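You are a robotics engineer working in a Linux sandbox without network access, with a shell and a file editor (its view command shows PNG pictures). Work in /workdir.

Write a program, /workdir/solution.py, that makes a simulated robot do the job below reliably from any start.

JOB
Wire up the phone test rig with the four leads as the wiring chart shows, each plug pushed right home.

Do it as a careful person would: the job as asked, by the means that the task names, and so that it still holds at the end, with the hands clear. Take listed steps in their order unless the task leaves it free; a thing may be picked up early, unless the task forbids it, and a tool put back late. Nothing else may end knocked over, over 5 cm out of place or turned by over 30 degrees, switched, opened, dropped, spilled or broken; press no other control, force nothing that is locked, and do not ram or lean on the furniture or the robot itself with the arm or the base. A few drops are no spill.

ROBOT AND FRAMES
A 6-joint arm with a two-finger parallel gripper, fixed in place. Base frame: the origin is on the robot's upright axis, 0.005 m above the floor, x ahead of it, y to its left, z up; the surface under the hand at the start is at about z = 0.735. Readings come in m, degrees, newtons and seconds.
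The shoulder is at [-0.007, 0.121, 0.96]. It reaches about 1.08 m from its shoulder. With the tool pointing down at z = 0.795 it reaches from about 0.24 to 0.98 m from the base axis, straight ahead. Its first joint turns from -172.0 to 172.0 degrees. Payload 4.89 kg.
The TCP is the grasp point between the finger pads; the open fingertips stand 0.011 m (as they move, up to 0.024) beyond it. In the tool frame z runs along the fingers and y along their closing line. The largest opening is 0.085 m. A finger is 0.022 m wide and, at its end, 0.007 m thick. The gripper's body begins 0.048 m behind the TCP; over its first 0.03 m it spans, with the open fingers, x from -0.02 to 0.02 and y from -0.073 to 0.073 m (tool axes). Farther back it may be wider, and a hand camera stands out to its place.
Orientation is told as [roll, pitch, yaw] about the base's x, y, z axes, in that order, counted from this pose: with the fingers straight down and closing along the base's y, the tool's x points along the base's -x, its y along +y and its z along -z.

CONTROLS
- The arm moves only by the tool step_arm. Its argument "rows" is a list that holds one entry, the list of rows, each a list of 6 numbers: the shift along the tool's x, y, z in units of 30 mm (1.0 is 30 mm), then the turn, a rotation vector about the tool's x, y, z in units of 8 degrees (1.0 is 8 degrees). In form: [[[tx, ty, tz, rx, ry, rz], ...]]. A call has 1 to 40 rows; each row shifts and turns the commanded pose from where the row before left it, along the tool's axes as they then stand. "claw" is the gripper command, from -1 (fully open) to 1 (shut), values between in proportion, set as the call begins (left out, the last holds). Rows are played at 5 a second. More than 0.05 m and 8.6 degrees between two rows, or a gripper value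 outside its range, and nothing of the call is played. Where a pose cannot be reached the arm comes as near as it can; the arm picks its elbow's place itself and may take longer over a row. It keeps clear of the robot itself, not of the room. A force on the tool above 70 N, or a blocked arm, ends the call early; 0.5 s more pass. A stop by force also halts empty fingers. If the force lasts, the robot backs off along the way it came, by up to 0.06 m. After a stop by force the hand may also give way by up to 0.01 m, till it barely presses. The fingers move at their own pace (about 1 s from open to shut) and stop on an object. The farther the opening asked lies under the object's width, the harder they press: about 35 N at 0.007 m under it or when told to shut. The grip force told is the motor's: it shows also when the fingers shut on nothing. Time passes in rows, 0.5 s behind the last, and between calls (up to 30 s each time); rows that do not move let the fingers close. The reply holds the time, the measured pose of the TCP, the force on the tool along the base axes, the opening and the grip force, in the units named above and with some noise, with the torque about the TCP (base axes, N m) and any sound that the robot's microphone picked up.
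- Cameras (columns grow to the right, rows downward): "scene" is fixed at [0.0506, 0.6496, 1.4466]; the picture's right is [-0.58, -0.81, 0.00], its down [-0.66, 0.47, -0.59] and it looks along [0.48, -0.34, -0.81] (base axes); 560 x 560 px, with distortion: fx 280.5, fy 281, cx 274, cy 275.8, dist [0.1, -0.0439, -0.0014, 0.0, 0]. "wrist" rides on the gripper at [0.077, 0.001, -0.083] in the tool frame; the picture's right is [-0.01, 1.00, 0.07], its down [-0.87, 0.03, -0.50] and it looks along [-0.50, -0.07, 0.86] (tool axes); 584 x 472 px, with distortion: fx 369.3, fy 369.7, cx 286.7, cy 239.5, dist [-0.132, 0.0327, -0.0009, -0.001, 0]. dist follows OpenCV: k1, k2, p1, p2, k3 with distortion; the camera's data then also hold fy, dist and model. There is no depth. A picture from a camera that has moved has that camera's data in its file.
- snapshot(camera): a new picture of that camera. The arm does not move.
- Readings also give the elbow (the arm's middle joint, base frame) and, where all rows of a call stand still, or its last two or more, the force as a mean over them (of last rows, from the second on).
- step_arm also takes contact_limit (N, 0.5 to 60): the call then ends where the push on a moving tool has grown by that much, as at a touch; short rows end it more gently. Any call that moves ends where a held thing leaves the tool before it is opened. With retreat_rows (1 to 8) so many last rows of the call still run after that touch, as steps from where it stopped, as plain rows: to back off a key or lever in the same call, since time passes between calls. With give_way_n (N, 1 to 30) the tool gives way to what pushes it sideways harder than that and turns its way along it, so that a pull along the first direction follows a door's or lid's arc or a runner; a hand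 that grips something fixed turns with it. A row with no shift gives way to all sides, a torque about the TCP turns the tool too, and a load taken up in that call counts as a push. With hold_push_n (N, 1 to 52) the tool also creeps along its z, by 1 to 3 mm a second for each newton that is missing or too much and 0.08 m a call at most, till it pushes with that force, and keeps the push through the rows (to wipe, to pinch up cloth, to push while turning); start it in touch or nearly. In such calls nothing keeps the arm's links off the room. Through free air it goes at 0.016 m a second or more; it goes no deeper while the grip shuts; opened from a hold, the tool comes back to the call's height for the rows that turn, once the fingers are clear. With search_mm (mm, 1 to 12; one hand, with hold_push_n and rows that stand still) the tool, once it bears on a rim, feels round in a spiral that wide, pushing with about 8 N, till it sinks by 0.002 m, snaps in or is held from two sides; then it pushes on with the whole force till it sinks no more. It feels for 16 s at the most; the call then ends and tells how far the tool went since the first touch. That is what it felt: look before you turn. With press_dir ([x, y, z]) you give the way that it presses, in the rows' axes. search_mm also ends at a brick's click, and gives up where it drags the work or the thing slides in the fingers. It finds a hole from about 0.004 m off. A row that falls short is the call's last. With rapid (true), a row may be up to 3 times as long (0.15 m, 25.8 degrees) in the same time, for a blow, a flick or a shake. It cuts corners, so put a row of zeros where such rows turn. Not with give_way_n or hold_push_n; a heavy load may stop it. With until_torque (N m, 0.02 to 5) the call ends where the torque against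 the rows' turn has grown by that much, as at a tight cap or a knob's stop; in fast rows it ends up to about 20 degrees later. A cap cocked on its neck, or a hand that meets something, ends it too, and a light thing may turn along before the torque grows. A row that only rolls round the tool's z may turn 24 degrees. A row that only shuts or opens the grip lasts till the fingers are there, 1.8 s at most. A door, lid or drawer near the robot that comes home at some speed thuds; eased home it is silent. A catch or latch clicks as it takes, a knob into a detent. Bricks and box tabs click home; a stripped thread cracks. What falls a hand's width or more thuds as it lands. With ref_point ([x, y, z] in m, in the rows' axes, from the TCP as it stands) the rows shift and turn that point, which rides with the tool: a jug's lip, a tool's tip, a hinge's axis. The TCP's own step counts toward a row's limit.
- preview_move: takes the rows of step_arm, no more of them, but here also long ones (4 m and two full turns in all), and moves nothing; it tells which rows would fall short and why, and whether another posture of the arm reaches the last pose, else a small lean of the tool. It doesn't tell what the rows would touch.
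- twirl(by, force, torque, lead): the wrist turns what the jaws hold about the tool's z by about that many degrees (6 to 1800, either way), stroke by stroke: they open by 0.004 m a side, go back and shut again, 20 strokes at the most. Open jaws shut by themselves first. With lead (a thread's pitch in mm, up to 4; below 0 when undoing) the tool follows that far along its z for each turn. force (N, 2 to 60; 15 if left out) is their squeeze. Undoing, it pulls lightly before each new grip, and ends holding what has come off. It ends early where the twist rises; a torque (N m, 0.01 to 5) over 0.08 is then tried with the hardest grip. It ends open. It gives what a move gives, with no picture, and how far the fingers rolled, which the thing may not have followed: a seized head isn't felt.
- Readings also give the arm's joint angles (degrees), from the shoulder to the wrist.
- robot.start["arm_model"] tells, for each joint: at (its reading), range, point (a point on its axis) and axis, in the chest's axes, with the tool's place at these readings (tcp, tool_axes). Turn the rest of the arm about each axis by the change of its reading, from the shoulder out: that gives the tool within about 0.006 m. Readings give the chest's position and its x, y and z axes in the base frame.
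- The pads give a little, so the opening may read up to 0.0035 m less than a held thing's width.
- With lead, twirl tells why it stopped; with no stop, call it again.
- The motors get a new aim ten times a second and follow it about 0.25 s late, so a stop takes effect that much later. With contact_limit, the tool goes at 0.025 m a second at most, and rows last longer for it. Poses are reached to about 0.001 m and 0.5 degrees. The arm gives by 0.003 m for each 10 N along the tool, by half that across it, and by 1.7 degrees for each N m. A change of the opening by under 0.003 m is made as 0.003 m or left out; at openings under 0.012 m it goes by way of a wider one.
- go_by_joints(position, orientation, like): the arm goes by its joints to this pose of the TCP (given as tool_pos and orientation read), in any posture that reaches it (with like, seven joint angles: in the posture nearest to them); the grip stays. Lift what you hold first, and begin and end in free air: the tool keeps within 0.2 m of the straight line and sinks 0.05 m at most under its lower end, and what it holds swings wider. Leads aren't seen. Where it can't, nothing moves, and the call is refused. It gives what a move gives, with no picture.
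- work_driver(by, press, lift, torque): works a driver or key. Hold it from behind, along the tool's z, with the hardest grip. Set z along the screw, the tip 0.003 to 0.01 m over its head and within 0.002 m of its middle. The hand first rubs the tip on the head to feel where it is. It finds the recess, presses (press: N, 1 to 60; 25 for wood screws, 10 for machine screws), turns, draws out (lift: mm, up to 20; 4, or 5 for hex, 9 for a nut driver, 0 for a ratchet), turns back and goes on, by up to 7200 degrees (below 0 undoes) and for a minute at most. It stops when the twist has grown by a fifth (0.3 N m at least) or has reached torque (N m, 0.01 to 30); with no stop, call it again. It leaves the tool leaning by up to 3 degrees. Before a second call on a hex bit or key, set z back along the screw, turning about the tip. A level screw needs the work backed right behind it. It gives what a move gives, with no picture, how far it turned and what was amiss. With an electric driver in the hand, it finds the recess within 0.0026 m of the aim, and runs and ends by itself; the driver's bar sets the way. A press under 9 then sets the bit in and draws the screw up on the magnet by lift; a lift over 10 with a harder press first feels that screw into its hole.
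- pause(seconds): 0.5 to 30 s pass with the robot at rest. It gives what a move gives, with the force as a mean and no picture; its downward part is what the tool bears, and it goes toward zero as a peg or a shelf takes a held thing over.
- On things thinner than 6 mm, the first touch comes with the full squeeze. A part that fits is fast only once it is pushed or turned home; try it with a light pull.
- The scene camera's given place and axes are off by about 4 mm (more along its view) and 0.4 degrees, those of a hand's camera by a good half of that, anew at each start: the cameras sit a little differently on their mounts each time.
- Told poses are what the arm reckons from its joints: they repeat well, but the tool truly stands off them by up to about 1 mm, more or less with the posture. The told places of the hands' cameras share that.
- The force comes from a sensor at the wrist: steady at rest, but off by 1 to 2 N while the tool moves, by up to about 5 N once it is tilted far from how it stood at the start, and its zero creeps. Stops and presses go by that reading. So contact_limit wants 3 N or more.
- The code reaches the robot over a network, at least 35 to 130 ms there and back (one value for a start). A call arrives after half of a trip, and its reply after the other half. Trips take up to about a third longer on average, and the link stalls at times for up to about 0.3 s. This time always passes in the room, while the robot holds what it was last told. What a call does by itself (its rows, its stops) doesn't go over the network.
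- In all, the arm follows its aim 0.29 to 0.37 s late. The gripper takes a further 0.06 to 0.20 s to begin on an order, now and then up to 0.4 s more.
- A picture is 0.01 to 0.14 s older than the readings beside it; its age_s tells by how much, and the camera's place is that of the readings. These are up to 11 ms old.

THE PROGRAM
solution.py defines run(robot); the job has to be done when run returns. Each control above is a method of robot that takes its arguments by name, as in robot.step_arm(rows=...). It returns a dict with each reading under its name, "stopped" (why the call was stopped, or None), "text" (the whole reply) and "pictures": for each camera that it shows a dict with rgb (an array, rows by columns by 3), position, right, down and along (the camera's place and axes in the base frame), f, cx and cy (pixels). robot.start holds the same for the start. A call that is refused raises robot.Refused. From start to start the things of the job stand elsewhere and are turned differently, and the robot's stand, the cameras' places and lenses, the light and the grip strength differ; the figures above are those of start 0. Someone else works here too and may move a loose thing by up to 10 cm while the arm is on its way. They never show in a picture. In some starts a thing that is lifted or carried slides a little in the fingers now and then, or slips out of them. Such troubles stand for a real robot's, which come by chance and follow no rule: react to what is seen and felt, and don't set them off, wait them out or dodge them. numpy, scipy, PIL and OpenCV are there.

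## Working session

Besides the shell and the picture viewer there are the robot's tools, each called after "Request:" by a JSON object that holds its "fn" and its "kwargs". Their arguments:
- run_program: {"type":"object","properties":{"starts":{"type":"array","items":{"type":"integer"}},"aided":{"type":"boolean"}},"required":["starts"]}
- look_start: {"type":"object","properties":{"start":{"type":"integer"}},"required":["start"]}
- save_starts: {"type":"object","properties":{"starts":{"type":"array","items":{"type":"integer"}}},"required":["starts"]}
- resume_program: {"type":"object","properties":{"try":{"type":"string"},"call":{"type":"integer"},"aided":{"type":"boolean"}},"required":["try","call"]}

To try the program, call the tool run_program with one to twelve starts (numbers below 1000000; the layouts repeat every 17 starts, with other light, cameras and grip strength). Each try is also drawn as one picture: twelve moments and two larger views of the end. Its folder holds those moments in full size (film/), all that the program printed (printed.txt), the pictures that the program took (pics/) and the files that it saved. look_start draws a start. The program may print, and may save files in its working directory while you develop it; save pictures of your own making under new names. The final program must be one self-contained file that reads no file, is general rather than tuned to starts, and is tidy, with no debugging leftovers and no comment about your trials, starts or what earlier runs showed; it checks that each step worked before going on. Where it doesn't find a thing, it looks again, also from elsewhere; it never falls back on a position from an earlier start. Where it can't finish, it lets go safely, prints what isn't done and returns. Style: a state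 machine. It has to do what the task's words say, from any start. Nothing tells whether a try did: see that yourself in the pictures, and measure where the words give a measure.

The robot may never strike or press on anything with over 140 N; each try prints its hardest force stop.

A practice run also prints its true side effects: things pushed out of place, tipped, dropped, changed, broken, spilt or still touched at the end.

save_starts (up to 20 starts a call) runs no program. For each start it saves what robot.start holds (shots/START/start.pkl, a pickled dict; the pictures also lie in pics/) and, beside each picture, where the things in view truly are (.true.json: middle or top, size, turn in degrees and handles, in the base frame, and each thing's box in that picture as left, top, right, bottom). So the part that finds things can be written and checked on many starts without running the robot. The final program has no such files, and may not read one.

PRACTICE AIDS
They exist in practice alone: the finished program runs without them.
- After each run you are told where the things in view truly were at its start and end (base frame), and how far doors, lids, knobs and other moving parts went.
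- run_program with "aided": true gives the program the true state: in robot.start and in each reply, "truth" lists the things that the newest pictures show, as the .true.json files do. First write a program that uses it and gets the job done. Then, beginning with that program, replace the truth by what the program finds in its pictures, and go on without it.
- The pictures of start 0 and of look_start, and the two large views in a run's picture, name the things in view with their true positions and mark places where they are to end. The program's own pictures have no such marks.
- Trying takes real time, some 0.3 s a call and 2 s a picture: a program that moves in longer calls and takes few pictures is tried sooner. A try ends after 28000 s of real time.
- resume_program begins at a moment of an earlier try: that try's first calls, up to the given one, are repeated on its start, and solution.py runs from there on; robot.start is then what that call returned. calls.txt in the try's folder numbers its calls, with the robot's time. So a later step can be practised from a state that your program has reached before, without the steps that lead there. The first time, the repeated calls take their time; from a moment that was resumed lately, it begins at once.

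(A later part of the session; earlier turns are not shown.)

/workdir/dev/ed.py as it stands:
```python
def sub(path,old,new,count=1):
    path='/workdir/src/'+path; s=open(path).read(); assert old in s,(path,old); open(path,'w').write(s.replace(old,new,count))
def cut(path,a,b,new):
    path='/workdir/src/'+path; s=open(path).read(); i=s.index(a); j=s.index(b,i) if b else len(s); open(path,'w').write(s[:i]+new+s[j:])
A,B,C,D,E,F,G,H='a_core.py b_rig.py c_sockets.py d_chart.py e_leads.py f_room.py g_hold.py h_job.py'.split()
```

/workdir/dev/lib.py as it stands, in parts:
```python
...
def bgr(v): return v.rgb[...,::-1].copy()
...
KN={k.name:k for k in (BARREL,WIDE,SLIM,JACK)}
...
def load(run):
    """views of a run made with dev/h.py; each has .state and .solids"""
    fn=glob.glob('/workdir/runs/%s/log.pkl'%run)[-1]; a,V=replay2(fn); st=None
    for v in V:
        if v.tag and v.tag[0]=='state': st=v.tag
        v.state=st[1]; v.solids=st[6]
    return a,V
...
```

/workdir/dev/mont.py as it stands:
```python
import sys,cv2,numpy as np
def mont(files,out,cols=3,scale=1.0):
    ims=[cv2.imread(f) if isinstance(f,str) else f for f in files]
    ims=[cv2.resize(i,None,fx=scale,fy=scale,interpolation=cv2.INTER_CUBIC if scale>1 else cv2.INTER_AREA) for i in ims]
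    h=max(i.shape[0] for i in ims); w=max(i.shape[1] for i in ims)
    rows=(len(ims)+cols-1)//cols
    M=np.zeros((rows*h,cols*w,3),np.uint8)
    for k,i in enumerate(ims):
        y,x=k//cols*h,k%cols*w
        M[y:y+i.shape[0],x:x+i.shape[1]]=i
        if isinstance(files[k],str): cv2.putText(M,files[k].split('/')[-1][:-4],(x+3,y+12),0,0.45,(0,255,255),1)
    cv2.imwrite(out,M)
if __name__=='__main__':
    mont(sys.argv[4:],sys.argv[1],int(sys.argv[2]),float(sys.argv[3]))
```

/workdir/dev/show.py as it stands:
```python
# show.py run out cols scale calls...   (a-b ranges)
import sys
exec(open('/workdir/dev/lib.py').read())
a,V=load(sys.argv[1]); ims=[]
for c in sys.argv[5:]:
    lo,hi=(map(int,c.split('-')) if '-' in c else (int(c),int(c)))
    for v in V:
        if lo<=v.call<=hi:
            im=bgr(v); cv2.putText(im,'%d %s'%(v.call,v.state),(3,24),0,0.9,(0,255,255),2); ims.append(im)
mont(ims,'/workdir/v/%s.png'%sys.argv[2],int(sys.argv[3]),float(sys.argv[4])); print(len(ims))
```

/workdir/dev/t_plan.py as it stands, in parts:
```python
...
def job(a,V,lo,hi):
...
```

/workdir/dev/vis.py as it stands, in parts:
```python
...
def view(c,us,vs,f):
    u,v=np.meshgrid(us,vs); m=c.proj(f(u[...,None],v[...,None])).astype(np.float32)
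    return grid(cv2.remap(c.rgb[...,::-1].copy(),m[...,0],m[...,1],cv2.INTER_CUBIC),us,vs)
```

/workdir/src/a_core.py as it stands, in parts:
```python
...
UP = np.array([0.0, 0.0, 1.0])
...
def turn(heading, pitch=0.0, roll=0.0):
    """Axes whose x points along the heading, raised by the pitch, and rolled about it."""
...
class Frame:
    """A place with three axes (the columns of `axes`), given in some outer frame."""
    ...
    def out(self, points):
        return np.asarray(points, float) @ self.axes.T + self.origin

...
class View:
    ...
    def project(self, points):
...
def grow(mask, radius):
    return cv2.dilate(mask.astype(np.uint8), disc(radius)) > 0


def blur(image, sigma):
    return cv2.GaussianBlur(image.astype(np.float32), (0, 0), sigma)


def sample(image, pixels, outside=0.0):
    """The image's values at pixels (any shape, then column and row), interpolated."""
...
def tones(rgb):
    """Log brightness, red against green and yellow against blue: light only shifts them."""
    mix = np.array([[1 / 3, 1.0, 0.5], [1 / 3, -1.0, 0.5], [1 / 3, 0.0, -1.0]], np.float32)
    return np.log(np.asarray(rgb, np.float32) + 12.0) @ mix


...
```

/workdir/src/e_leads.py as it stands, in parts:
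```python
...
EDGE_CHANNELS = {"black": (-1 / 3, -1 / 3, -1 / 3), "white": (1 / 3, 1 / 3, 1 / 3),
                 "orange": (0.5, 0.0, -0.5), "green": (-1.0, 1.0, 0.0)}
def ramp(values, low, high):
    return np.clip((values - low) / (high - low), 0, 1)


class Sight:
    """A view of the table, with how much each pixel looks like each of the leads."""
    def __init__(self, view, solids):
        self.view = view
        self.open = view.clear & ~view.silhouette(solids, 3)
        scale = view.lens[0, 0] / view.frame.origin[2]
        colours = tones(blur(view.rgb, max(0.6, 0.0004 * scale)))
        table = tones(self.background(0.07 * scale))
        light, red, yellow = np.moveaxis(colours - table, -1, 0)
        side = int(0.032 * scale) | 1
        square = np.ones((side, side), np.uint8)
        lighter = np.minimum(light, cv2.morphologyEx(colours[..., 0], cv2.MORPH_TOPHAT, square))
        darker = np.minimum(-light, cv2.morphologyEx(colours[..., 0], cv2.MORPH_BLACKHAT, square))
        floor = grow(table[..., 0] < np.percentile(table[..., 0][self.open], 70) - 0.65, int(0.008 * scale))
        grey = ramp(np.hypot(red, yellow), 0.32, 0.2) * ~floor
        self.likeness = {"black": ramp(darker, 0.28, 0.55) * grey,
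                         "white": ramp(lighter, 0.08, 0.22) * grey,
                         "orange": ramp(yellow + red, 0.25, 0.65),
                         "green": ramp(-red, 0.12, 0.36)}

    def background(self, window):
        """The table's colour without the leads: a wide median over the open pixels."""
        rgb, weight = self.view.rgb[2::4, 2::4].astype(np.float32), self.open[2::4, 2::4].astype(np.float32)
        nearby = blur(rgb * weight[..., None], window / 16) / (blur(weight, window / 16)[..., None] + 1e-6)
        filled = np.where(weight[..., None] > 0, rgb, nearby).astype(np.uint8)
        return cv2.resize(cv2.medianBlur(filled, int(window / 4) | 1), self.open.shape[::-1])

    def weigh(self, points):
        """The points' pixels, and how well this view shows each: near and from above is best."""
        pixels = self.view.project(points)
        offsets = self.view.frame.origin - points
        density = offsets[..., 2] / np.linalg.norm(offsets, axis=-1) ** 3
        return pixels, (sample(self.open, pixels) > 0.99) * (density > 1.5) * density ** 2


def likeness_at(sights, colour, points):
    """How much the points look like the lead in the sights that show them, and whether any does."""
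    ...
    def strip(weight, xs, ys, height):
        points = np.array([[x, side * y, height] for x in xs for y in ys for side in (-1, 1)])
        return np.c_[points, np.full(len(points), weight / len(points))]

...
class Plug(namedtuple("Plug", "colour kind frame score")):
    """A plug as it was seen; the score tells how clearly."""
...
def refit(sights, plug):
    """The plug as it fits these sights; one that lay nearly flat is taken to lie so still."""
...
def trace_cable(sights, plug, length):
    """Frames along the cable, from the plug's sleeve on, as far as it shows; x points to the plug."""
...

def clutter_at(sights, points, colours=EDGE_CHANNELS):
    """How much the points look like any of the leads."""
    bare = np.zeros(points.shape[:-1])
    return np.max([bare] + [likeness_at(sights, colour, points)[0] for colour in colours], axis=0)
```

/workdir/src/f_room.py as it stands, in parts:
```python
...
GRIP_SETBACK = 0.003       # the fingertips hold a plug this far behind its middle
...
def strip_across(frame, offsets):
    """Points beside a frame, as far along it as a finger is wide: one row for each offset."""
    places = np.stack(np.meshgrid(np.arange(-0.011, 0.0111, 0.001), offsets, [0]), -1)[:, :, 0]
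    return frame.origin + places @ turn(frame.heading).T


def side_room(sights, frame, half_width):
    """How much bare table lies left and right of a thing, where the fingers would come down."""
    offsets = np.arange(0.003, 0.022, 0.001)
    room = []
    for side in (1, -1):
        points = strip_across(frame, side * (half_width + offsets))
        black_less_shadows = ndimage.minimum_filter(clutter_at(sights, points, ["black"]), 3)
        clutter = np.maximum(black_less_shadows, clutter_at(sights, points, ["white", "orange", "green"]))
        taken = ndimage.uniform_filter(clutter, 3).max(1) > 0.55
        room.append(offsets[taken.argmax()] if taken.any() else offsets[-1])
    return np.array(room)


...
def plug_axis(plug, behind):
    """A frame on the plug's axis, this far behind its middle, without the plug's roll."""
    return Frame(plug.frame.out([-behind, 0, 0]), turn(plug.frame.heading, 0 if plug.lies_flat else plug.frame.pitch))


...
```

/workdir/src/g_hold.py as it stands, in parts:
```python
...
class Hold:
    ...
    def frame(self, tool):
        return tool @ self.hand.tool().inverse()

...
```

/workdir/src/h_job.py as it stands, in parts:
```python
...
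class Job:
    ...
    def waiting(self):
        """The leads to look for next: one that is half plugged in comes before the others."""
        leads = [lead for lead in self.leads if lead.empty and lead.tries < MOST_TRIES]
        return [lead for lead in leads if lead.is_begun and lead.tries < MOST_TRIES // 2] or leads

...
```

View /workdir/v/a.png

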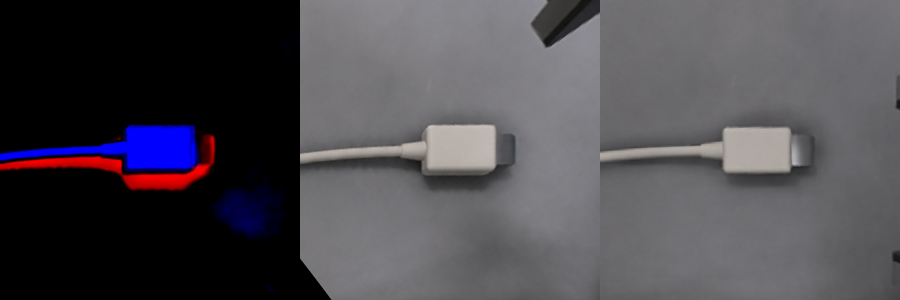

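```bash
cd /workdir && cat > dev/t_side.py <<'EOF'
# t_side.py RUN lo-hi colour : per-colour clutter beside each plug
import sys
args=sys.argv[1:]; __name__='x'
exec(open('/workdir/dev/t_plan.py').read())
a,V=load(args[0]); ims=[]
j=job(a,V,*map(int,args[1].split('-')))
for l in j.waiting():
    if l.colour not in args[2:]: continue
    for p in l.loose:
        fr=plug_axis(p,GRIP_SETBACK); print(p.kind.name,side_room(j.sights,fr,p.kind.width/2))
        g=np.stack(np.meshgrid(np.arange(-0.05,0.05,0.0004),np.arange(0.05,-0.05,-0.0004),[0]),-1)[:,:,0]@turn(fr.heading).T+fr.origin
        for s in j.sights:
            L={c:likeness_at([s],c,g)[0] for c in EDGE_CHANNELS}; print(s.view.call,s.weigh(fr.origin)[1])
            ims.append((np.dstack([L['white'],np.maximum(L['green'],L['orange']),L['black']])*255).astype(np.uint8))
        for s in j.sights: ims.append(sample(bgr(s.view),s.view.project(g)).astype(np.uint8))
mont(ims,'/workdir/v/a.png',len(j.sights),1)
EOF
python3 dev/t_side.py 024_start25 224-228 white
```

```text
white wide (0.262 -0.079 0.005) h110 p1 s0.83 ['14.9 g15.0 l14 ', '10.0 g1.0 l0 P0.033,0']
times 0.2 0.5
wide [0.021 0.003]
224 27.22043667769762
226 894.5169178312613
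228 375.1752402707096
```

View /workdir/v/a.png

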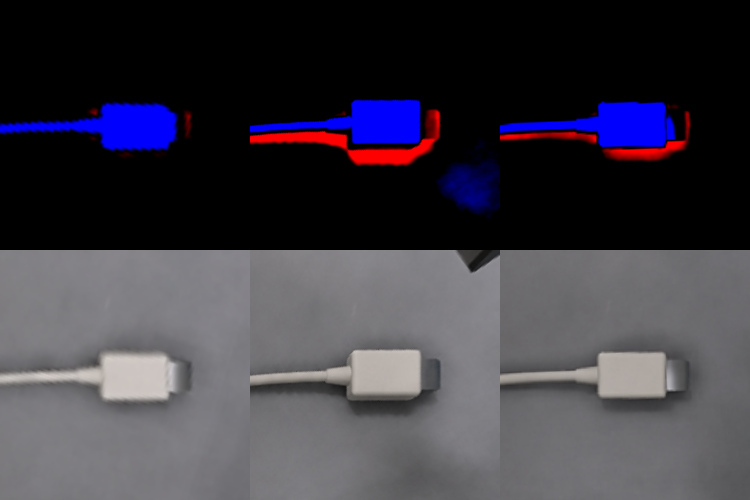

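```bash
cd /workdir && cat > dev/t_dark.py <<'EOF'
import sys,re
exec(open('/workdir/dev/lib.py').read())
from multiprocessing import Pool
def darker(s):
    view=s.view; scale = view.lens[0, 0] / view.frame.origin[2]
    colours = tones(blur(view.rgb, max(0.6, 0.0004 * scale))); table = tones(s.background(0.07 * scale))
    light=(colours-table)[...,0]; side=int(0.032*scale)|1
    return np.minimum(-light, cv2.morphologyEx(colours[..., 0], cv2.MORPH_BLACKHAT, np.ones((side,side),np.uint8)))
def f(run):
    a,V=load(run); out=[]; sh=[];shb=[]; cab=[]; far=[]; call=0
    for l in open('/workdir/runs/%s/out.txt'%run):
        m=re.match(r'\s+plan \S+ (\w+) (\w+) \((\S+) (\S+) (\S+)\) h(\S+)',l)
        if m: g=m.groups()
        m=re.match(r'(\d+) t\d+ (TAKE_PLUG|SHIFT_PLUG)',l)
        if not m: continue
        c=int(m.group(1)); W=[v for v in V if v.call<=c][-2:]; F=[v for v in V if v.call<=c and v.state=='survey'][-1:]
        p=Plug(g[0],KN[g[1]],Frame([float(x) for x in g[2:5]],turn(float(g[5]))),1)
        S=[Sight(v,v.solids.values()) for v in W+F]; p=refit(S[:2],p)
        for s in S: s.likeness['d']=darker(s)
        o=max(ndimage.uniform_filter(likeness_at(S[:2],'d',strip_across(plug_axis(p,.003),side*(p.kind.width/2+np.arange(.003,.007,.001))))[0],3).max() for side in(1,-1))
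        (shb if g[0]=='black' else sh).append(o)
        if g[0]=='black':
            fr=trace_cable(S[:2],p,0.08)
            for SS,L in((S[:2],cab),(S[2:],far)):
                x=[ndimage.uniform_filter(likeness_at(SS,'d',strip_across(q,np.arange(-.006,.0061,.001))+.002*UP)[0],3).max() for q in fr[2:]]
                if x: L.append(min(x))
    return '%s shadow %s | black own %s | cable %s far %s'%(run,np.sort(sh).round(2)[-5:],np.round(shb,2),np.round(cab,2),np.round(far,2))
for r in Pool(6).map(f,sys.argv[1:]): print(r)
EOF
nproc; python3 dev/t_dark.py $(ls runs | grep -E '^02[34]_')
```

```text
2
023_start18 shadow [0.28 0.41 0.45 0.78 0.87] | black own [0.36 0.31] | cable [0.99 1.05] far [0.   0.75]
023_start22 shadow [0.37 0.49 0.54 0.69 0.69] | black own [0.17 0.18] | cable [0.86 0.9 ] far [0.   0.88]
023_start24 shadow [0.23 0.23 0.35 0.41 0.42] | black own [0.22 0.2 ] | cable [0.8  0.83] far [0.   0.73]
023_start25 shadow [0.42 0.52 0.57 0.77 0.86] | black own [0.4  0.4  0.52 0.34] | cable [1.04 1.09 0.97 1.07] far [0.87 0.98 0.92 0.92]
023_start26 shadow [0.34 0.4  0.41 0.43 0.52] | black own [0.32 0.33] | cable [1.1  1.06] far [0.85 0.93]
023_start27 shadow [0.32 0.4  0.41 0.47 0.49] | black own [0.36 0.54 0.42] | cable [0.95 0.97 0.98] far [0.72 0.73 0.9 ]
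023_start28 shadow [0.42 0.47 0.48 0.81 1.19] | black own [0.5  0.36] | cable [1.06 1.08] far [0.   0.92]
023_start29 shadow [0.23 0.31 0.36 0.38 0.4 ] | black own [0.25 0.39] | cable [0.93 0.91] far [0.   0.91]
023_start30 shadow [0.17 0.18 0.24 0.29 0.46] | black own [0.26 0.4  0.24] | cable [1.   1.02 1.1 ] far [0.81 1.04 0.97]
023_start31 shadow [0.37 0.41 0.42 0.56 0.92] | black own [0.15 0.3 ] | cable [0.92 0.96] far [0.   0.88]
023_start32 shadow [0.52 0.57 0.73 0.89 1.39] | black own [0.27 0.28] | cable [0.9  0.89] far [0.  0.8]
023_start33 shadow [0.54 0.65 0.84 1.18 1.42] | black own [0.53 0.33] | cable [1.1  1.09] far [0. 1.]
024_start200 shadow [0.24 0.24 0.26 0.45 0.46] | black own [0.25 0.23 0.22] | cable [0.83 0.8  0.89] far [0.65 0.84 0.82]
024_start201 shadow [0.31 0.35 0.4  0.41 0.49] | black own [0.21 0.19] | cable [1.06 0.82] far [0.   1.01]
024_start202 shadow [0.32 0.45 0.54 0.54 0.54] | black own [0.3  0.31] | cable [1.05 1.07] far [0.   0.95]
024_start203 shadow [0.31 0.32 0.34 0.36 0.38] | black own [0.24 0.19] | cable [1.04 1.08] far [0. 1.]
024_start204 shadow [0.24 0.31 0.31 0.36 0.46] | black own [1.06 1.06 1.03 1.61 0.35 0.33] | cable [0.95 0.91 0.9  0.89 0.96 0.97] far [0.72 0.   0.   0.   0.82 0.8 ]
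024_start205 shadow [0.34 0.36 0.38 0.96 1.04] | black own [0.3  0.28] | cable [1.12 1.1 ] far [0.82 0.91]
024_start206 shadow [0.38 0.41 0.44 0.58 0.6 ] | black own [0.18 0.27] | cable [0.89 0.99] far [0.   0.84]
024_start207 shadow [0.47 0.5  0.51 0.55 0.85] | black own [0.48 0.38] | cable [1.07 1.07] far [0.   0.98]
024_start208 shadow [0.46 0.51 0.52 0.52 0.53] | black own [0.33 0.29] | cable [1.02 1.02] far [0.   0.94]
024_start25 shadow [0.94 1.12 1.13 1.18 1.34] | black own [0.4  0.64 0.39] | cable [1.03 1.08 1.  ] far [0.9  0.89 0.96]
024_start29 shadow [0.29 0.32 0.34 0.37 0.38] | black own [0.26 0.42] | cable [0.92 0.94] far [0.   0.93]
024_start31 shadow [0.37 0.37 0.41 0.52 0.53] | black own [0.17 0.29] | cable [0.92 0.95] far [0.   0.89]
```

```bash
cd /workdir && python3 - <<'EOF'
exec(open('dev/ed.py').read())
sub(E,'''        self.likeness = {"black": ramp(darker, 0.28, 0.55) * grey,
''','''        self.likeness = {"black": ramp(darker, 0.28, 0.55) * grey,
                         "deep black": ramp(darker, 0.55, 0.8) * grey,      # darker than a shadow
''')
sub(E,'''    """How much the points look like any of the leads."""
    bare = np.zeros(points.shape[:-1])
    return np.max([bare] + [likeness_at(sights, colour, points)[0] for colour in colours], axis=0)
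''','''    """How much the points look like any of these leads."""
    shades = ["deep black" if colour == "black" else colour for colour in colours]
    return np.max([np.zeros(points.shape[:-1])] + [likeness_at(sights, shade, points)[0] for shade in shades], axis=0)
''')
sub(F,'''        points = strip_across(frame, side * (half_width + offsets))
        black_less_shadows = ndimage.minimum_filter(clutter_at(sights, points, ["black"]), 3)
        clutter = np.maximum(black_less_shadows, clutter_at(sights, points, ["white", "orange", "green"]))
''','''        clutter = clutter_at(sights, strip_across(frame, side * (half_width + offsets)))
''')
EOF
python3 dev/t_side.py 024_start25 224-228 white | tail -6; sed -n '/^29[0-9] /,/^337 /p' runs/024_start25/out.txt | cut -c1-150 | head -60; python3 dev/show.py 024_start206 a 4 0.62 384-480
```

```text
white wide (0.262 -0.079 0.005) h110 p1 s0.83 ['14.9 g15.0 l14 ', '10.0 g1.0 l0 P0.033,0']
times 0.2 0.6
wide [0.021 0.003]
224 27.22043667769762
226 894.5169178312613
228 375.1752402707096
293 t533 CHOOSE
   plan 9.0 black barrel (-0.143 0.117 0.007) h82 p-1 r-0 s0.88 lean 14 open 20 gcost 3.7   
293 t533 INSPECT
297 t541 CHOOSE
   plan 8.4 black barrel (-0.165 0.111 0.007) h99 p0 r-0 s0.89 lean 14 open 20 gcost 1.0 HANG  
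297 t541 INSPECT
301 t548 CHOOSE
   plan 8.4 black barrel (-0.165 0.110 0.006) h99 p-0 r-0 s0.69 lean 14 open 20 gcost 1.0 HANG  
301 t548 TAKE_PLUG
   felt 4.2 [-0.1  0.   2. ]
   gap 0.02 grip 0.1 survey [-3.8  0.  -2.1]
309 t564 SURVEY
    black barrel (-0.165 0.111 0.006) h100 p0 r-0 s0.91
    black barrel (-0.142 0.118 0.007) h82 p-1 r-0 s0.90
    orange wide (-0.122 0.011 0.005) h84 p-0 r-2 s0.83
    orange slim (-0.100 0.006 0.004) h97 p-0 r-5 s0.79
313 t572 CHOOSE
   plan 10.0 orange wide (-0.122 0.011 0.005) h84 p-0 r-2 s0.83 lean 0 open 16 gcost 1.0  PINCH 0.033 0 
313 t572 INSPECT
317 t580 CHOOSE
   plan 10.0 orange wide (-0.121 0.010 0.005) h84 p-1 r4 s0.91 lean 0 open 16 gcost 1.0  PINCH 0.033 0 
317 t580 SHIFT_PLUG
   felt 0.0 [-0.5 -0.3  2.8]
   gap 0.016 grip 0.1 survey None
328 t613 SURVEY
    black barrel (-0.165 0.111 0.006) h99 p-0 r0 s0.89
    black barrel (-0.142 0.118 0.007) h81 p-1 r-0 s0.88
    orange wide (-0.041 -0.089 0.006) h93 p-2 r-7 s0.79
    orange slim (-0.060 -0.104 0.004) h130 p0 r-4 s0.77
332 t620 CHOOSE
   plan 8.7 black barrel (-0.142 0.118 0.007) h81 p-1 r-0 s0.88 lean 14 open 20 gcost 2.3   
332 t620 INSPECT
336 t629 CHOOSE
   plan 11.3 black barrel (-0.142 0.117 0.005) h82 p-1 r-0 s0.74 lean 14 open 20 gcost 5.0   
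336 t629 TAKE_PLUG
   felt 3.9 [0.1 0.4 2.2]
   gap 0.0116 grip 50.7 carry [-3.2 -0.   2. ]
343 t641 CARRY
   held [-3. -0.  2.] lean 13.3 ag 0.83 
346 t663 INSERT
   push barrel False off [ 0.2 -0.8] d 4.8 | -3.4:0 -3.4:0 -3.4:0 0.1:0 1.1:0 1.6:3 2.6:6 3.2:9 3.7:11 3.8:13 4.8:17 4.8:19 4.8:3
   caught True [array([ 4.5,  1.6, -3. ]), array([-5.4,  0.4, -3.2]), array([-1.2, -0.4, -3.4])]
   push barrel True off [0.  0.3] d 10.2 | 4.8:1 4.9:1 4.9:1 4.9:10 5.0:13 5.0:16 5.1:19 5.2:24 7.6:23 10.2:18* 10.2:4
382 t715 ACCEPT
382 t715 SURVEY
    black barrel (-0.100 -0.107 0.006) h148 p0 r0 s0.81
384 t718 CHOOSE
   plan 15.7 black barrel (-0.100 -0.107 0.006) h148 p0 r0 s0.81 lean 0 open 14 gcost 1.7  PINCH 0.038 0 
384 t718 INSPECT
388 t726 CHOOSE
   plan 6.0 black barrel (-0.099 -0.108 0.006) h148 p0 r-0 s0.74 lean 14 open 24 gcost 0.0   
388 t726 TAKE_PLUG
   felt -0.2 [-0.5 -0.8  2.1]
   gap 0.012 grip 50.8 carry [-2.7 -0.  -2.4]
395 t737 CARRY
   held [-2.9  0.  -2.5] lean 12.0 ag 0.91 
398 t745 INSERT
   push barrel False off [-0.2  0.3] d 4.1 | -2.8:0 -2.9:0 -2.8:0 -0.2:0 1.0:3 1.7:6 2.6:8 3.2:10 3.3:14 4.0:14 4.0:19 4.1:4
   caught True [array([ 4.4,  1.3, -3.2]), array([-5. ,  1.3, -3.4]), array([-1.4, -0.4, -3. ])]
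   push barrel True off [-0.   0.1] d 10.1 | 4.1:0 4.1:0 4.1:0 4.1:11 4.2:14 4.1:16 5.4:20 5.4:22 5.4:25 7.8:26 10.1:21* 10.1:2
35
```

View /workdir/v/a.png

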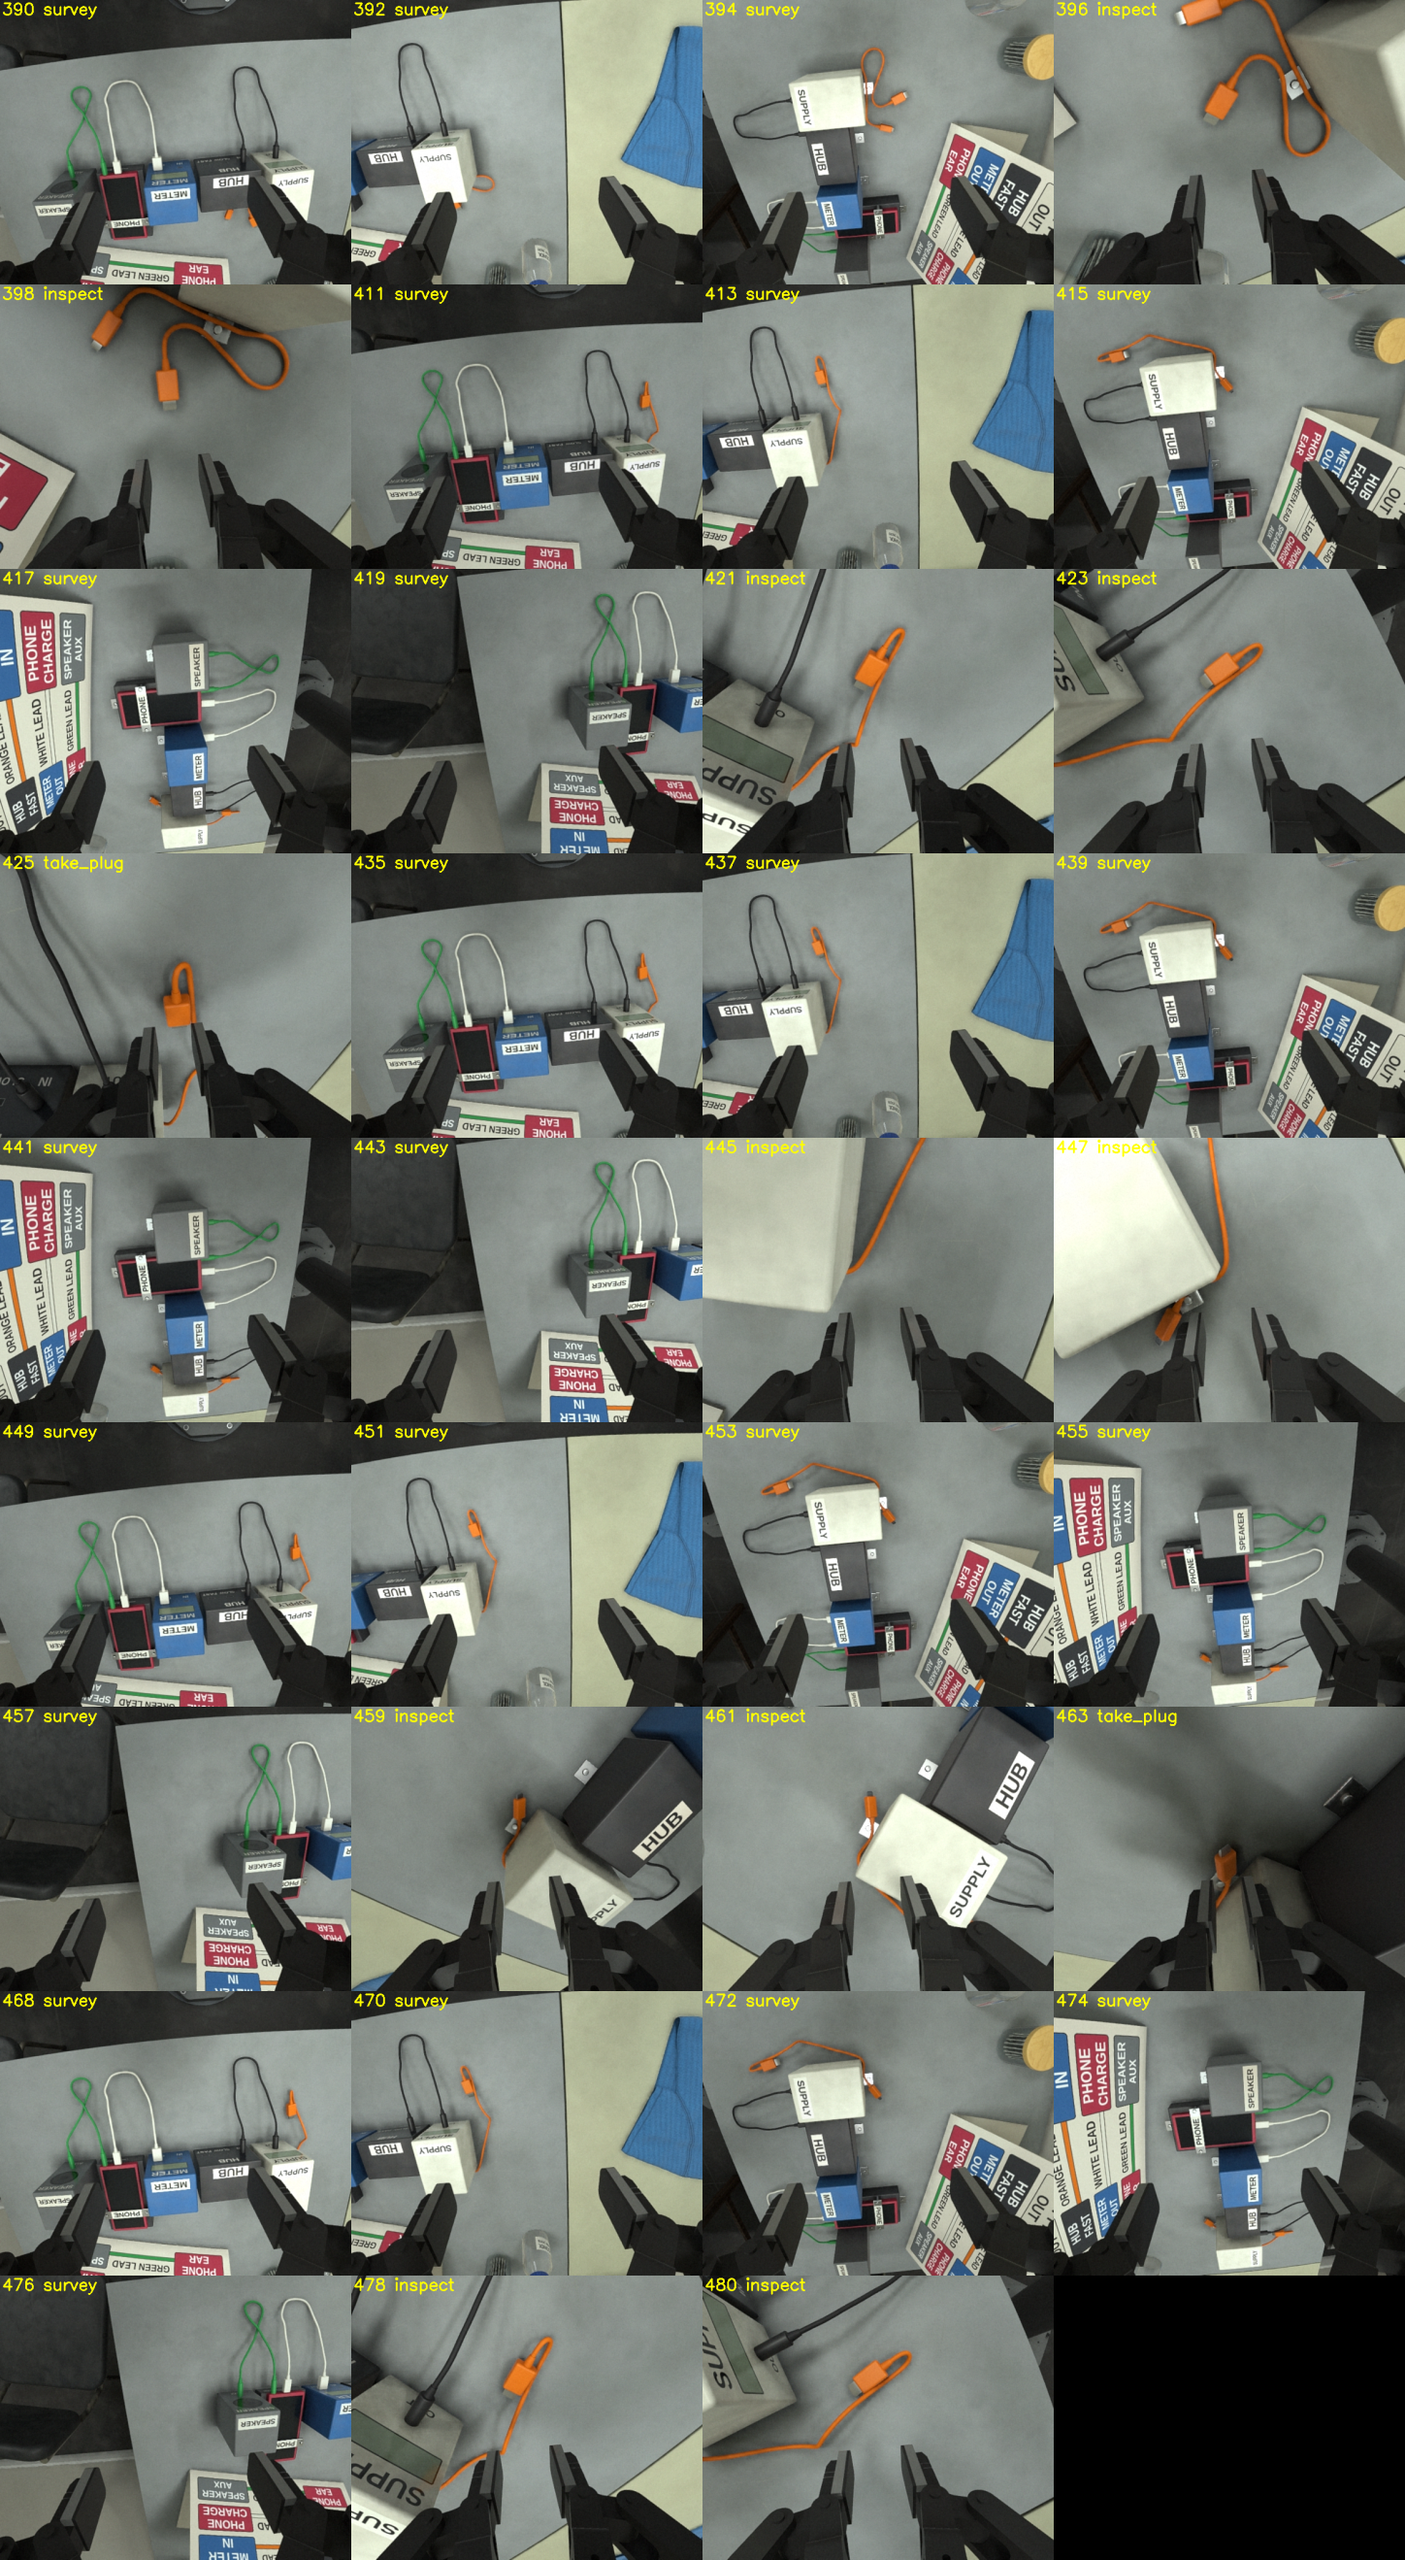

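```bash
cd /workdir
python3 - <<'EOF'
exec(open('dev/ed.py').read())
sub(E,'''"deep black": ramp(darker, 0.55, 0.8) * grey,      # darker than a shadow
''','''"deep black": ramp(darker, 0.5, 0.8) * grey,      # darker than most shadows
''')
sub(E,'''                         "green": ramp(-red, 0.12, 0.36)}
''','''                         "green": ramp(-red, 0.12, 0.36)}
        self.likeness["beside black"] = grow(self.likeness["deep black"] > 0.1, int(0.003 * scale) + 1)
''')
cut(E,'def clutter_at',None,'''def clutter_at(sights, points, colours=EDGE_CHANNELS):
    """How much the points look like any of these leads; what is black in only some of the sights is a shadow."""
    clutter = [likeness_at(sights, colour, points)[0] for colour in colours if colour != "black"]
    black = likeness_at(sights, "deep black", points)[0] * ("black" in colours)
    for sight in sights:
        beside, shown = likeness_at([sight], "beside black", points)
        black = np.where(shown, black * beside, black)
    return np.max([black, *clutter], axis=0)


''')
EOF
python3 dev/t_side.py 024_start25 224-228 white | head -3;python3 dev/t_side.py 024_start25 207-211 white | head -3; python3 dev/t_side.py 024_start31 277-281 white | head -3;  python3 dev/t_side.py 024_start25 309-317 orange | grep -v '^[0-9]'; python3 dev/show.py 024_start25 a 4 0.55 301 303 317 330-332 442 461 499
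```

```text
white wide (0.262 -0.079 0.005) h110 p1 s0.83 ['-0.1 g0.0 l14 ']
times 0.2 0.0
wide [0.021 0.021]
white wide (0.204 -0.105 0.005) h139 p2 s0.76 ['-0.5 g0.0 l14 ']
times 0.3 0.0
wide [0.021 0.021]
white wide (0.251 -0.076 0.005) h120 p-1 s0.87 ['-0.2 g0.0 l14 ']
times 0.2 0.0
wide [0.021 0.021]
black barrel (-0.142 0.118 0.006) h82 p-1 s0.87 ['10.3 g5.0 l14 ']
black barrel (-0.165 0.111 0.006) h99 p0 s0.78 ['9.8 g2.3 l14 H']
orange slim (-0.100 0.005 0.004) h98 p0 s0.88 ['17.2 g15.6 l22 ', '10.1 g1.1 l0 P0.038,0']
orange wide (-0.121 0.010 0.005) h84 p-0 s0.86 ['21.9 g15.2 l14 H', '10.1 g1.1 l0 P0.033,0']
times 0.8 1.9
slim [0.004 0.021]
wide [0.014 0.003]
8
```

View /workdir/v/a.png

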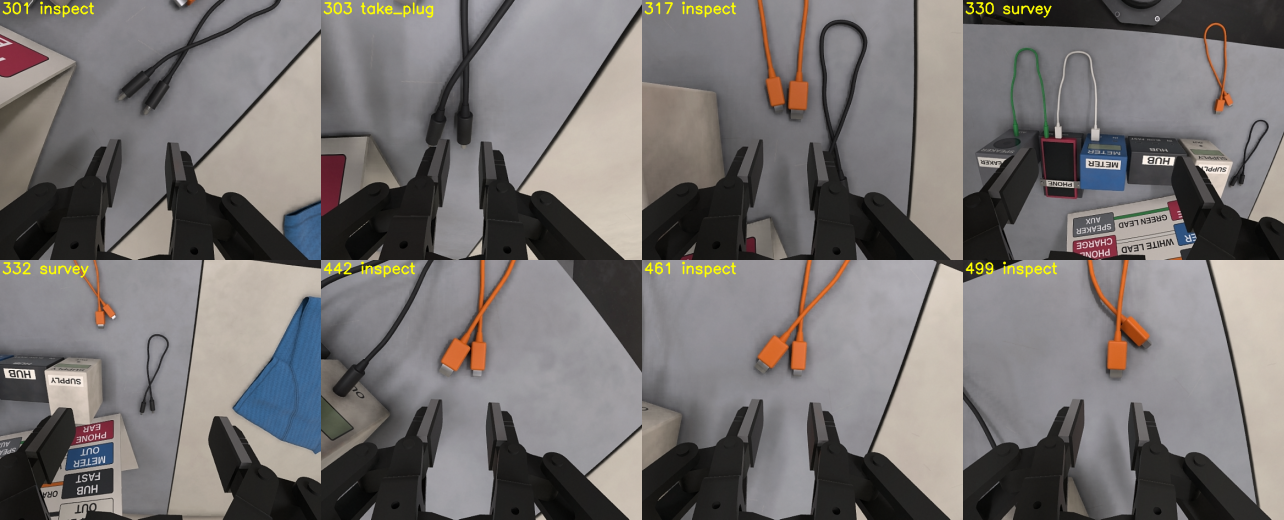

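```bash
cd /workdir && python3 dev/s.py $(ls runs | grep -E '^02[34]_') | python3 -c "
import sys,re
cur=None;D={}
for l in sys.stdin:
    if l.startswith('=='): cur=l.split()[1]; D[cur]={}; continue
    m=re.match(r'\d+ (\w\w)-(.*)',l)
    if m:
        s=re.sub(r' (held\(.*?\)|[TF]-?\d+\.\d(\[.*?\])?|c[TF]|s0\.\d+|STOPPED.*RECOVER)','',m.group(2)); s=re.sub(r',\d+\)',')',s)
        D[cur].setdefault(m.group(1),[]).append(re.sub(' +',' ',s).strip())
for col in ('or','wh','bl','gr'):
  for r in sorted(D,key=lambda r:int(r.split('start')[1])%17):
    L=D[r][col]
    if col in('or','wh') or len(L)>2: print(int(r.split('start')[1])%17,r.replace('_start','/')[1:],col,list(D[r]).index(col),' | '.join(L[:4]),'...%d'%len(L) if len(L)>4 else '')
"
```

```text
0 24/204 or 0 w(-118,60)h68 H | s(275,-106)h28 
1 23/18 or 0 s(6,-56)h76 | w(50,-137)h160 
1 24/205 or 0 s(7,-56)h76 | w(10,-125)h161 
2 24/206 or 3 w(26,179)h114 l-10 P0.000 0 | s(-52,-73)h95 g15.0 H felt3.7 [433:TAKE_PLUG>SURVEY] [447:INSPECT>SURVEY] | s(25,133)h-145 l18 H [466:TAKE_PLUG>SURVEY] | s(-47,-69)h101 l-10 g16.4 P0.000 180 felt3.8 ...8
3 24/207 or 0 w(-165,81)h92 H | s(257,-112)h45 
4 24/208 or 0 s(68,232)h104 H | w(112,-180)h83 
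5 23/22 or 2 s(2,202)h128 l11 H | w(132,-21)h124 l10 P0.033 0 | w(115,-21)h127 P0.033 0 UNPLUG | w(94,-33)h146 P0.038 0 ...5
7 23/24 or 0 s(-78,23)h60 l18 | w(17,-137)h147 
8 23/25 or 3 w(-121,9)h84 P0.033 0 | w(-81,-88)h97 P0.043 0 | s(-36,-110)h134 | w(281,-70)h24 p-13 l-2 
8 24/25 or 3 w(-121,10)h84 P0.033 0 | s(-59,-105)h134 g2.5 P0.083 0 | s(-139,-92)h105 g2.3 P0.078 0 | s(-81,-96)h116 g1.7 P0.058 0 ...15
9 23/26 or 3 w(-112,68)h101 P0.000 0 | w(-114,-80)h121 H | s(230,-95)h62 P0.038 0 | s(204,-81)h67 
10 23/27 or 3 w(-135,133)h81 H | s(215,-83)h68 
11 23/28 or 0 s(90,-75)h72 | w(40,-98)h147 
12 23/29 or 0 s(-81,27)h66 l22 g2.9 | w(22,-129)h152 
12 24/29 or 0 s(-81,27)h66 l22 g2.9 | w(26,-130)h150 
13 23/30 or 0 s(-36,-35)h101 | w(19,-117)h159 
13 24/200 or 0 s(-36,-35)h102 | w(13,-116)h161 
14 23/31 or 0 s(-55,-15)h122 l26 | w(12,-133)h171 | s(267,-185)h-77 PUT_DOWN felt23.5 | s(305,-94)h-61 r-49 l-10 P0.000 0 ...6
14 24/201 or 0 s(-55,-16)h126 l30 | w(-33,-99)h165 
14 24/31 or 0 s(-55,-15)h122 l26 | w(15,-141)h173 
15 23/32 or 2 w(-77,160)h132 l-10 P0.000 0 | s(-144,-64)h152 | w(122,-229)h-171 
15 24/202 or 2 w(-77,160)h132 l-10 P0.000 0 | s(-121,119)h57 | w(115,-200)h94 
16 23/33 or 2 s(-101,137)h135 l-10 P0.000 0 | w(-93,-105)h47 g2.5 P0.083 0 | s(-139,-74)h117 | w(-40,-102)h152 
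16 24/203 or 2 s(-101,137)h140 l-10 P0.000 0 | s(-101,-91)h90 | w(-37,-114)h152 
0 24/204 wh 2 w(543,68)h80 | s(474,-93)h45 
1 23/18 wh 1 w(536,76)h127 CHECK_SEAT | s(506,-80)h17 g1.6 P0.053 0 | s(340,-81)h50 
1 24/205 wh 1 w(536,77)h128 | s(524,-84)h27 g2.8 P0.093 0 | s(341,-96)h44 
2 24/206 wh 2 w(568,49)h130 H | s(421,-45)h47 g3.5 P0.118 0 | s(299,-65)h67 
3 24/207 wh 2 s(620,87)h110 H | w(225,-26)h77 g2.3 P0.078 0 | w(259,-67)h82 
4 24/208 wh 3 s(610,158)h71 H felt6.2 [334:TAKE_PLUG>SURVEY] | s(611,158)h71 P0.033 0 | w(521,-70)h41 P0.033 0 | w(451,-90)h90 ...5
5 23/22 wh 0 w(526,-64)h101 | s(430,-84)h33 
7 23/24 wh 3 w(554,149)h65 CHECK_SEAT CHECK_SEAT | w(253,-109)h101 CHECK_SEAT | s(454,-149)h21 
8 23/25 wh 1 s(551,118)h107 H | w(215,-106)h138 P0.033 0 | w(156,-90)h144 
8 24/25 wh 1 s(551,117)h107 H | w(204,-106)h139 P0.033 0 | w(262,-79)h110 P0.033 0 | w(75,-161)h-177 
9 23/26 wh 0 w(568,-80)h127 | s(436,-113)h26 
10 23/27 wh 1 w(537,139)h92 | s(482,-97)h56 
11 23/28 wh 3 s(437,-23)h94 p-6 r-37 g1.8 P0.058 0 | w(315,-104)h150 H | s(374,-107)h-14 
12 23/29 wh 2 s(616,118)h100 H felt1.9 | w(222,-109)h133 
12 24/29 wh 3 w(585,86)h95 | s(474,-134)h37 
13 23/30 wh 1 w(532,85)h99 | s(462,-74)h29 
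13 24/200 wh 2 s(623,162)h97 H | w(225,-107)h110 
14 23/31 wh 2 s(594,160)h157 H | w(200,-91)h131 felt4.3 [263:TAKE_PLUG>SURVEY] | w(203,-85)h130 g6.0 felt3.8 CHECK_SEAT CHECK_SEAT UNPLUG | w(302,-23)h61 P0.038 0 ...10
14 24/201 wh 3 s(597,151)h168 H | w(242,-93)h128 
14 24/31 wh 2 s(594,160)h157 H | w(201,-73)h124 P0.033 0 | w(251,-76)h120 P0.033 0 UNPLUG | w(201,-79)h125 P0.043 0 ...6
15 23/32 wh 0 w(562,3)h158 | s(402,-99)h30 
15 24/202 wh 0 w(567,4)h152 | s(460,-88)h27 
16 23/33 wh 0 w(606,-5)h48 | s(422,-124)h4 
16 24/203 wh 0 w(605,-8)h49 g2.3 felt1.9 | s(432,-146)h-4 
0 24/204 bl 3 b(-192,-6)h128 g2.2 P0.073 0 | b(-117,-91)h78 g2.2 P0.073 0 | b(-115,-93)h78 g2.6 P0.088 0 | b(-102,-85)h65 g2.3 P0.078 0 ...6
8 23/25 bl 2 b(-165,109)h99 H felt4.2 [300:TAKE_PLUG>SURVEY] | b(-165,110)h100 g7.0 H felt4.6 [465:TAKE_PLUG>SURVEY] | b(-142,116)h83 g5.0 felt3.9 | b(-51,-135)h-176 
8 24/25 bl 2 b(-165,110)h99 H felt4.2 [309:TAKE_PLUG>SURVEY] | b(-142,117)h82 g5.0 felt3.9 | b(-99,-108)h148 
10 23/27 bl 2 b(-150,245)h132 | b(-184,13)h135 P0.038 0 | b(-8,-81)h110 
13 23/30 bl 3 b(-87,151)h115 l-10 P0.000 0 | b(-54,-68)h110 | b(-80,-76)h158 
13 24/200 bl 3 b(-87,151)h115 l-10 P0.000 0 | b(-66,-70)h113 | b(-81,-76)h159 
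1 23/18 gr 3 j(541,-7)h72 P0.048 0 | j(499,-80)h76 | j(497,-109)h31 
1 24/205 gr 3 j(544,-7)h69 P0.038 0 | j(411,-91)h89 | j(440,-102)h6 
3 24/207 gr 3 j(473,-46)h154 P0.038 0 | j(432,-115)h89 | j(456,-117)h43 
5 23/22 gr 3 j(476,152)h24 P0.000 0 | j(488,-61)h39 g1.9 P0.043 0 felt3.2 | j(403,-90)h82 | j(481,-83)h-5 CHECK_SEAT 
11 23/28 gr 2 j(530,32)h105 P0.038 0 | j(403,-77)h79 | j(457,-89)h42 
15 23/32 gr 3 j(492,150)h59 l10 g2.5 P0.038 180 | j(469,-99)h87 g3.5 P0.103 0 | j(375,-96)h119 g3.6 P0.108 0 | j(401,-100)h126 g3.0 P0.093 0 ...6
15 24/202 gr 3 j(493,152)h58 l10 g2.3 P0.038 180 | j(468,-37)h52 | j(492,-94)h63 CHECK_SEAT CHECK_SEAT CHECK_SEAT 
16 23/33 gr 3 j(465,191)h60 g2.1 P0.038 180 | j(460,-108)h75 P0.038 0 | j(359,-79)h125 g2.3 P0.078 0 | j(458,-95)h49 g4.8 P0.038 0 felt2.4 ...6
16 24/203 gr 3 j(531,163)h50 g1.7 P0.058 0 | j(475,-69)h55 | j(509,-87)h14 
```

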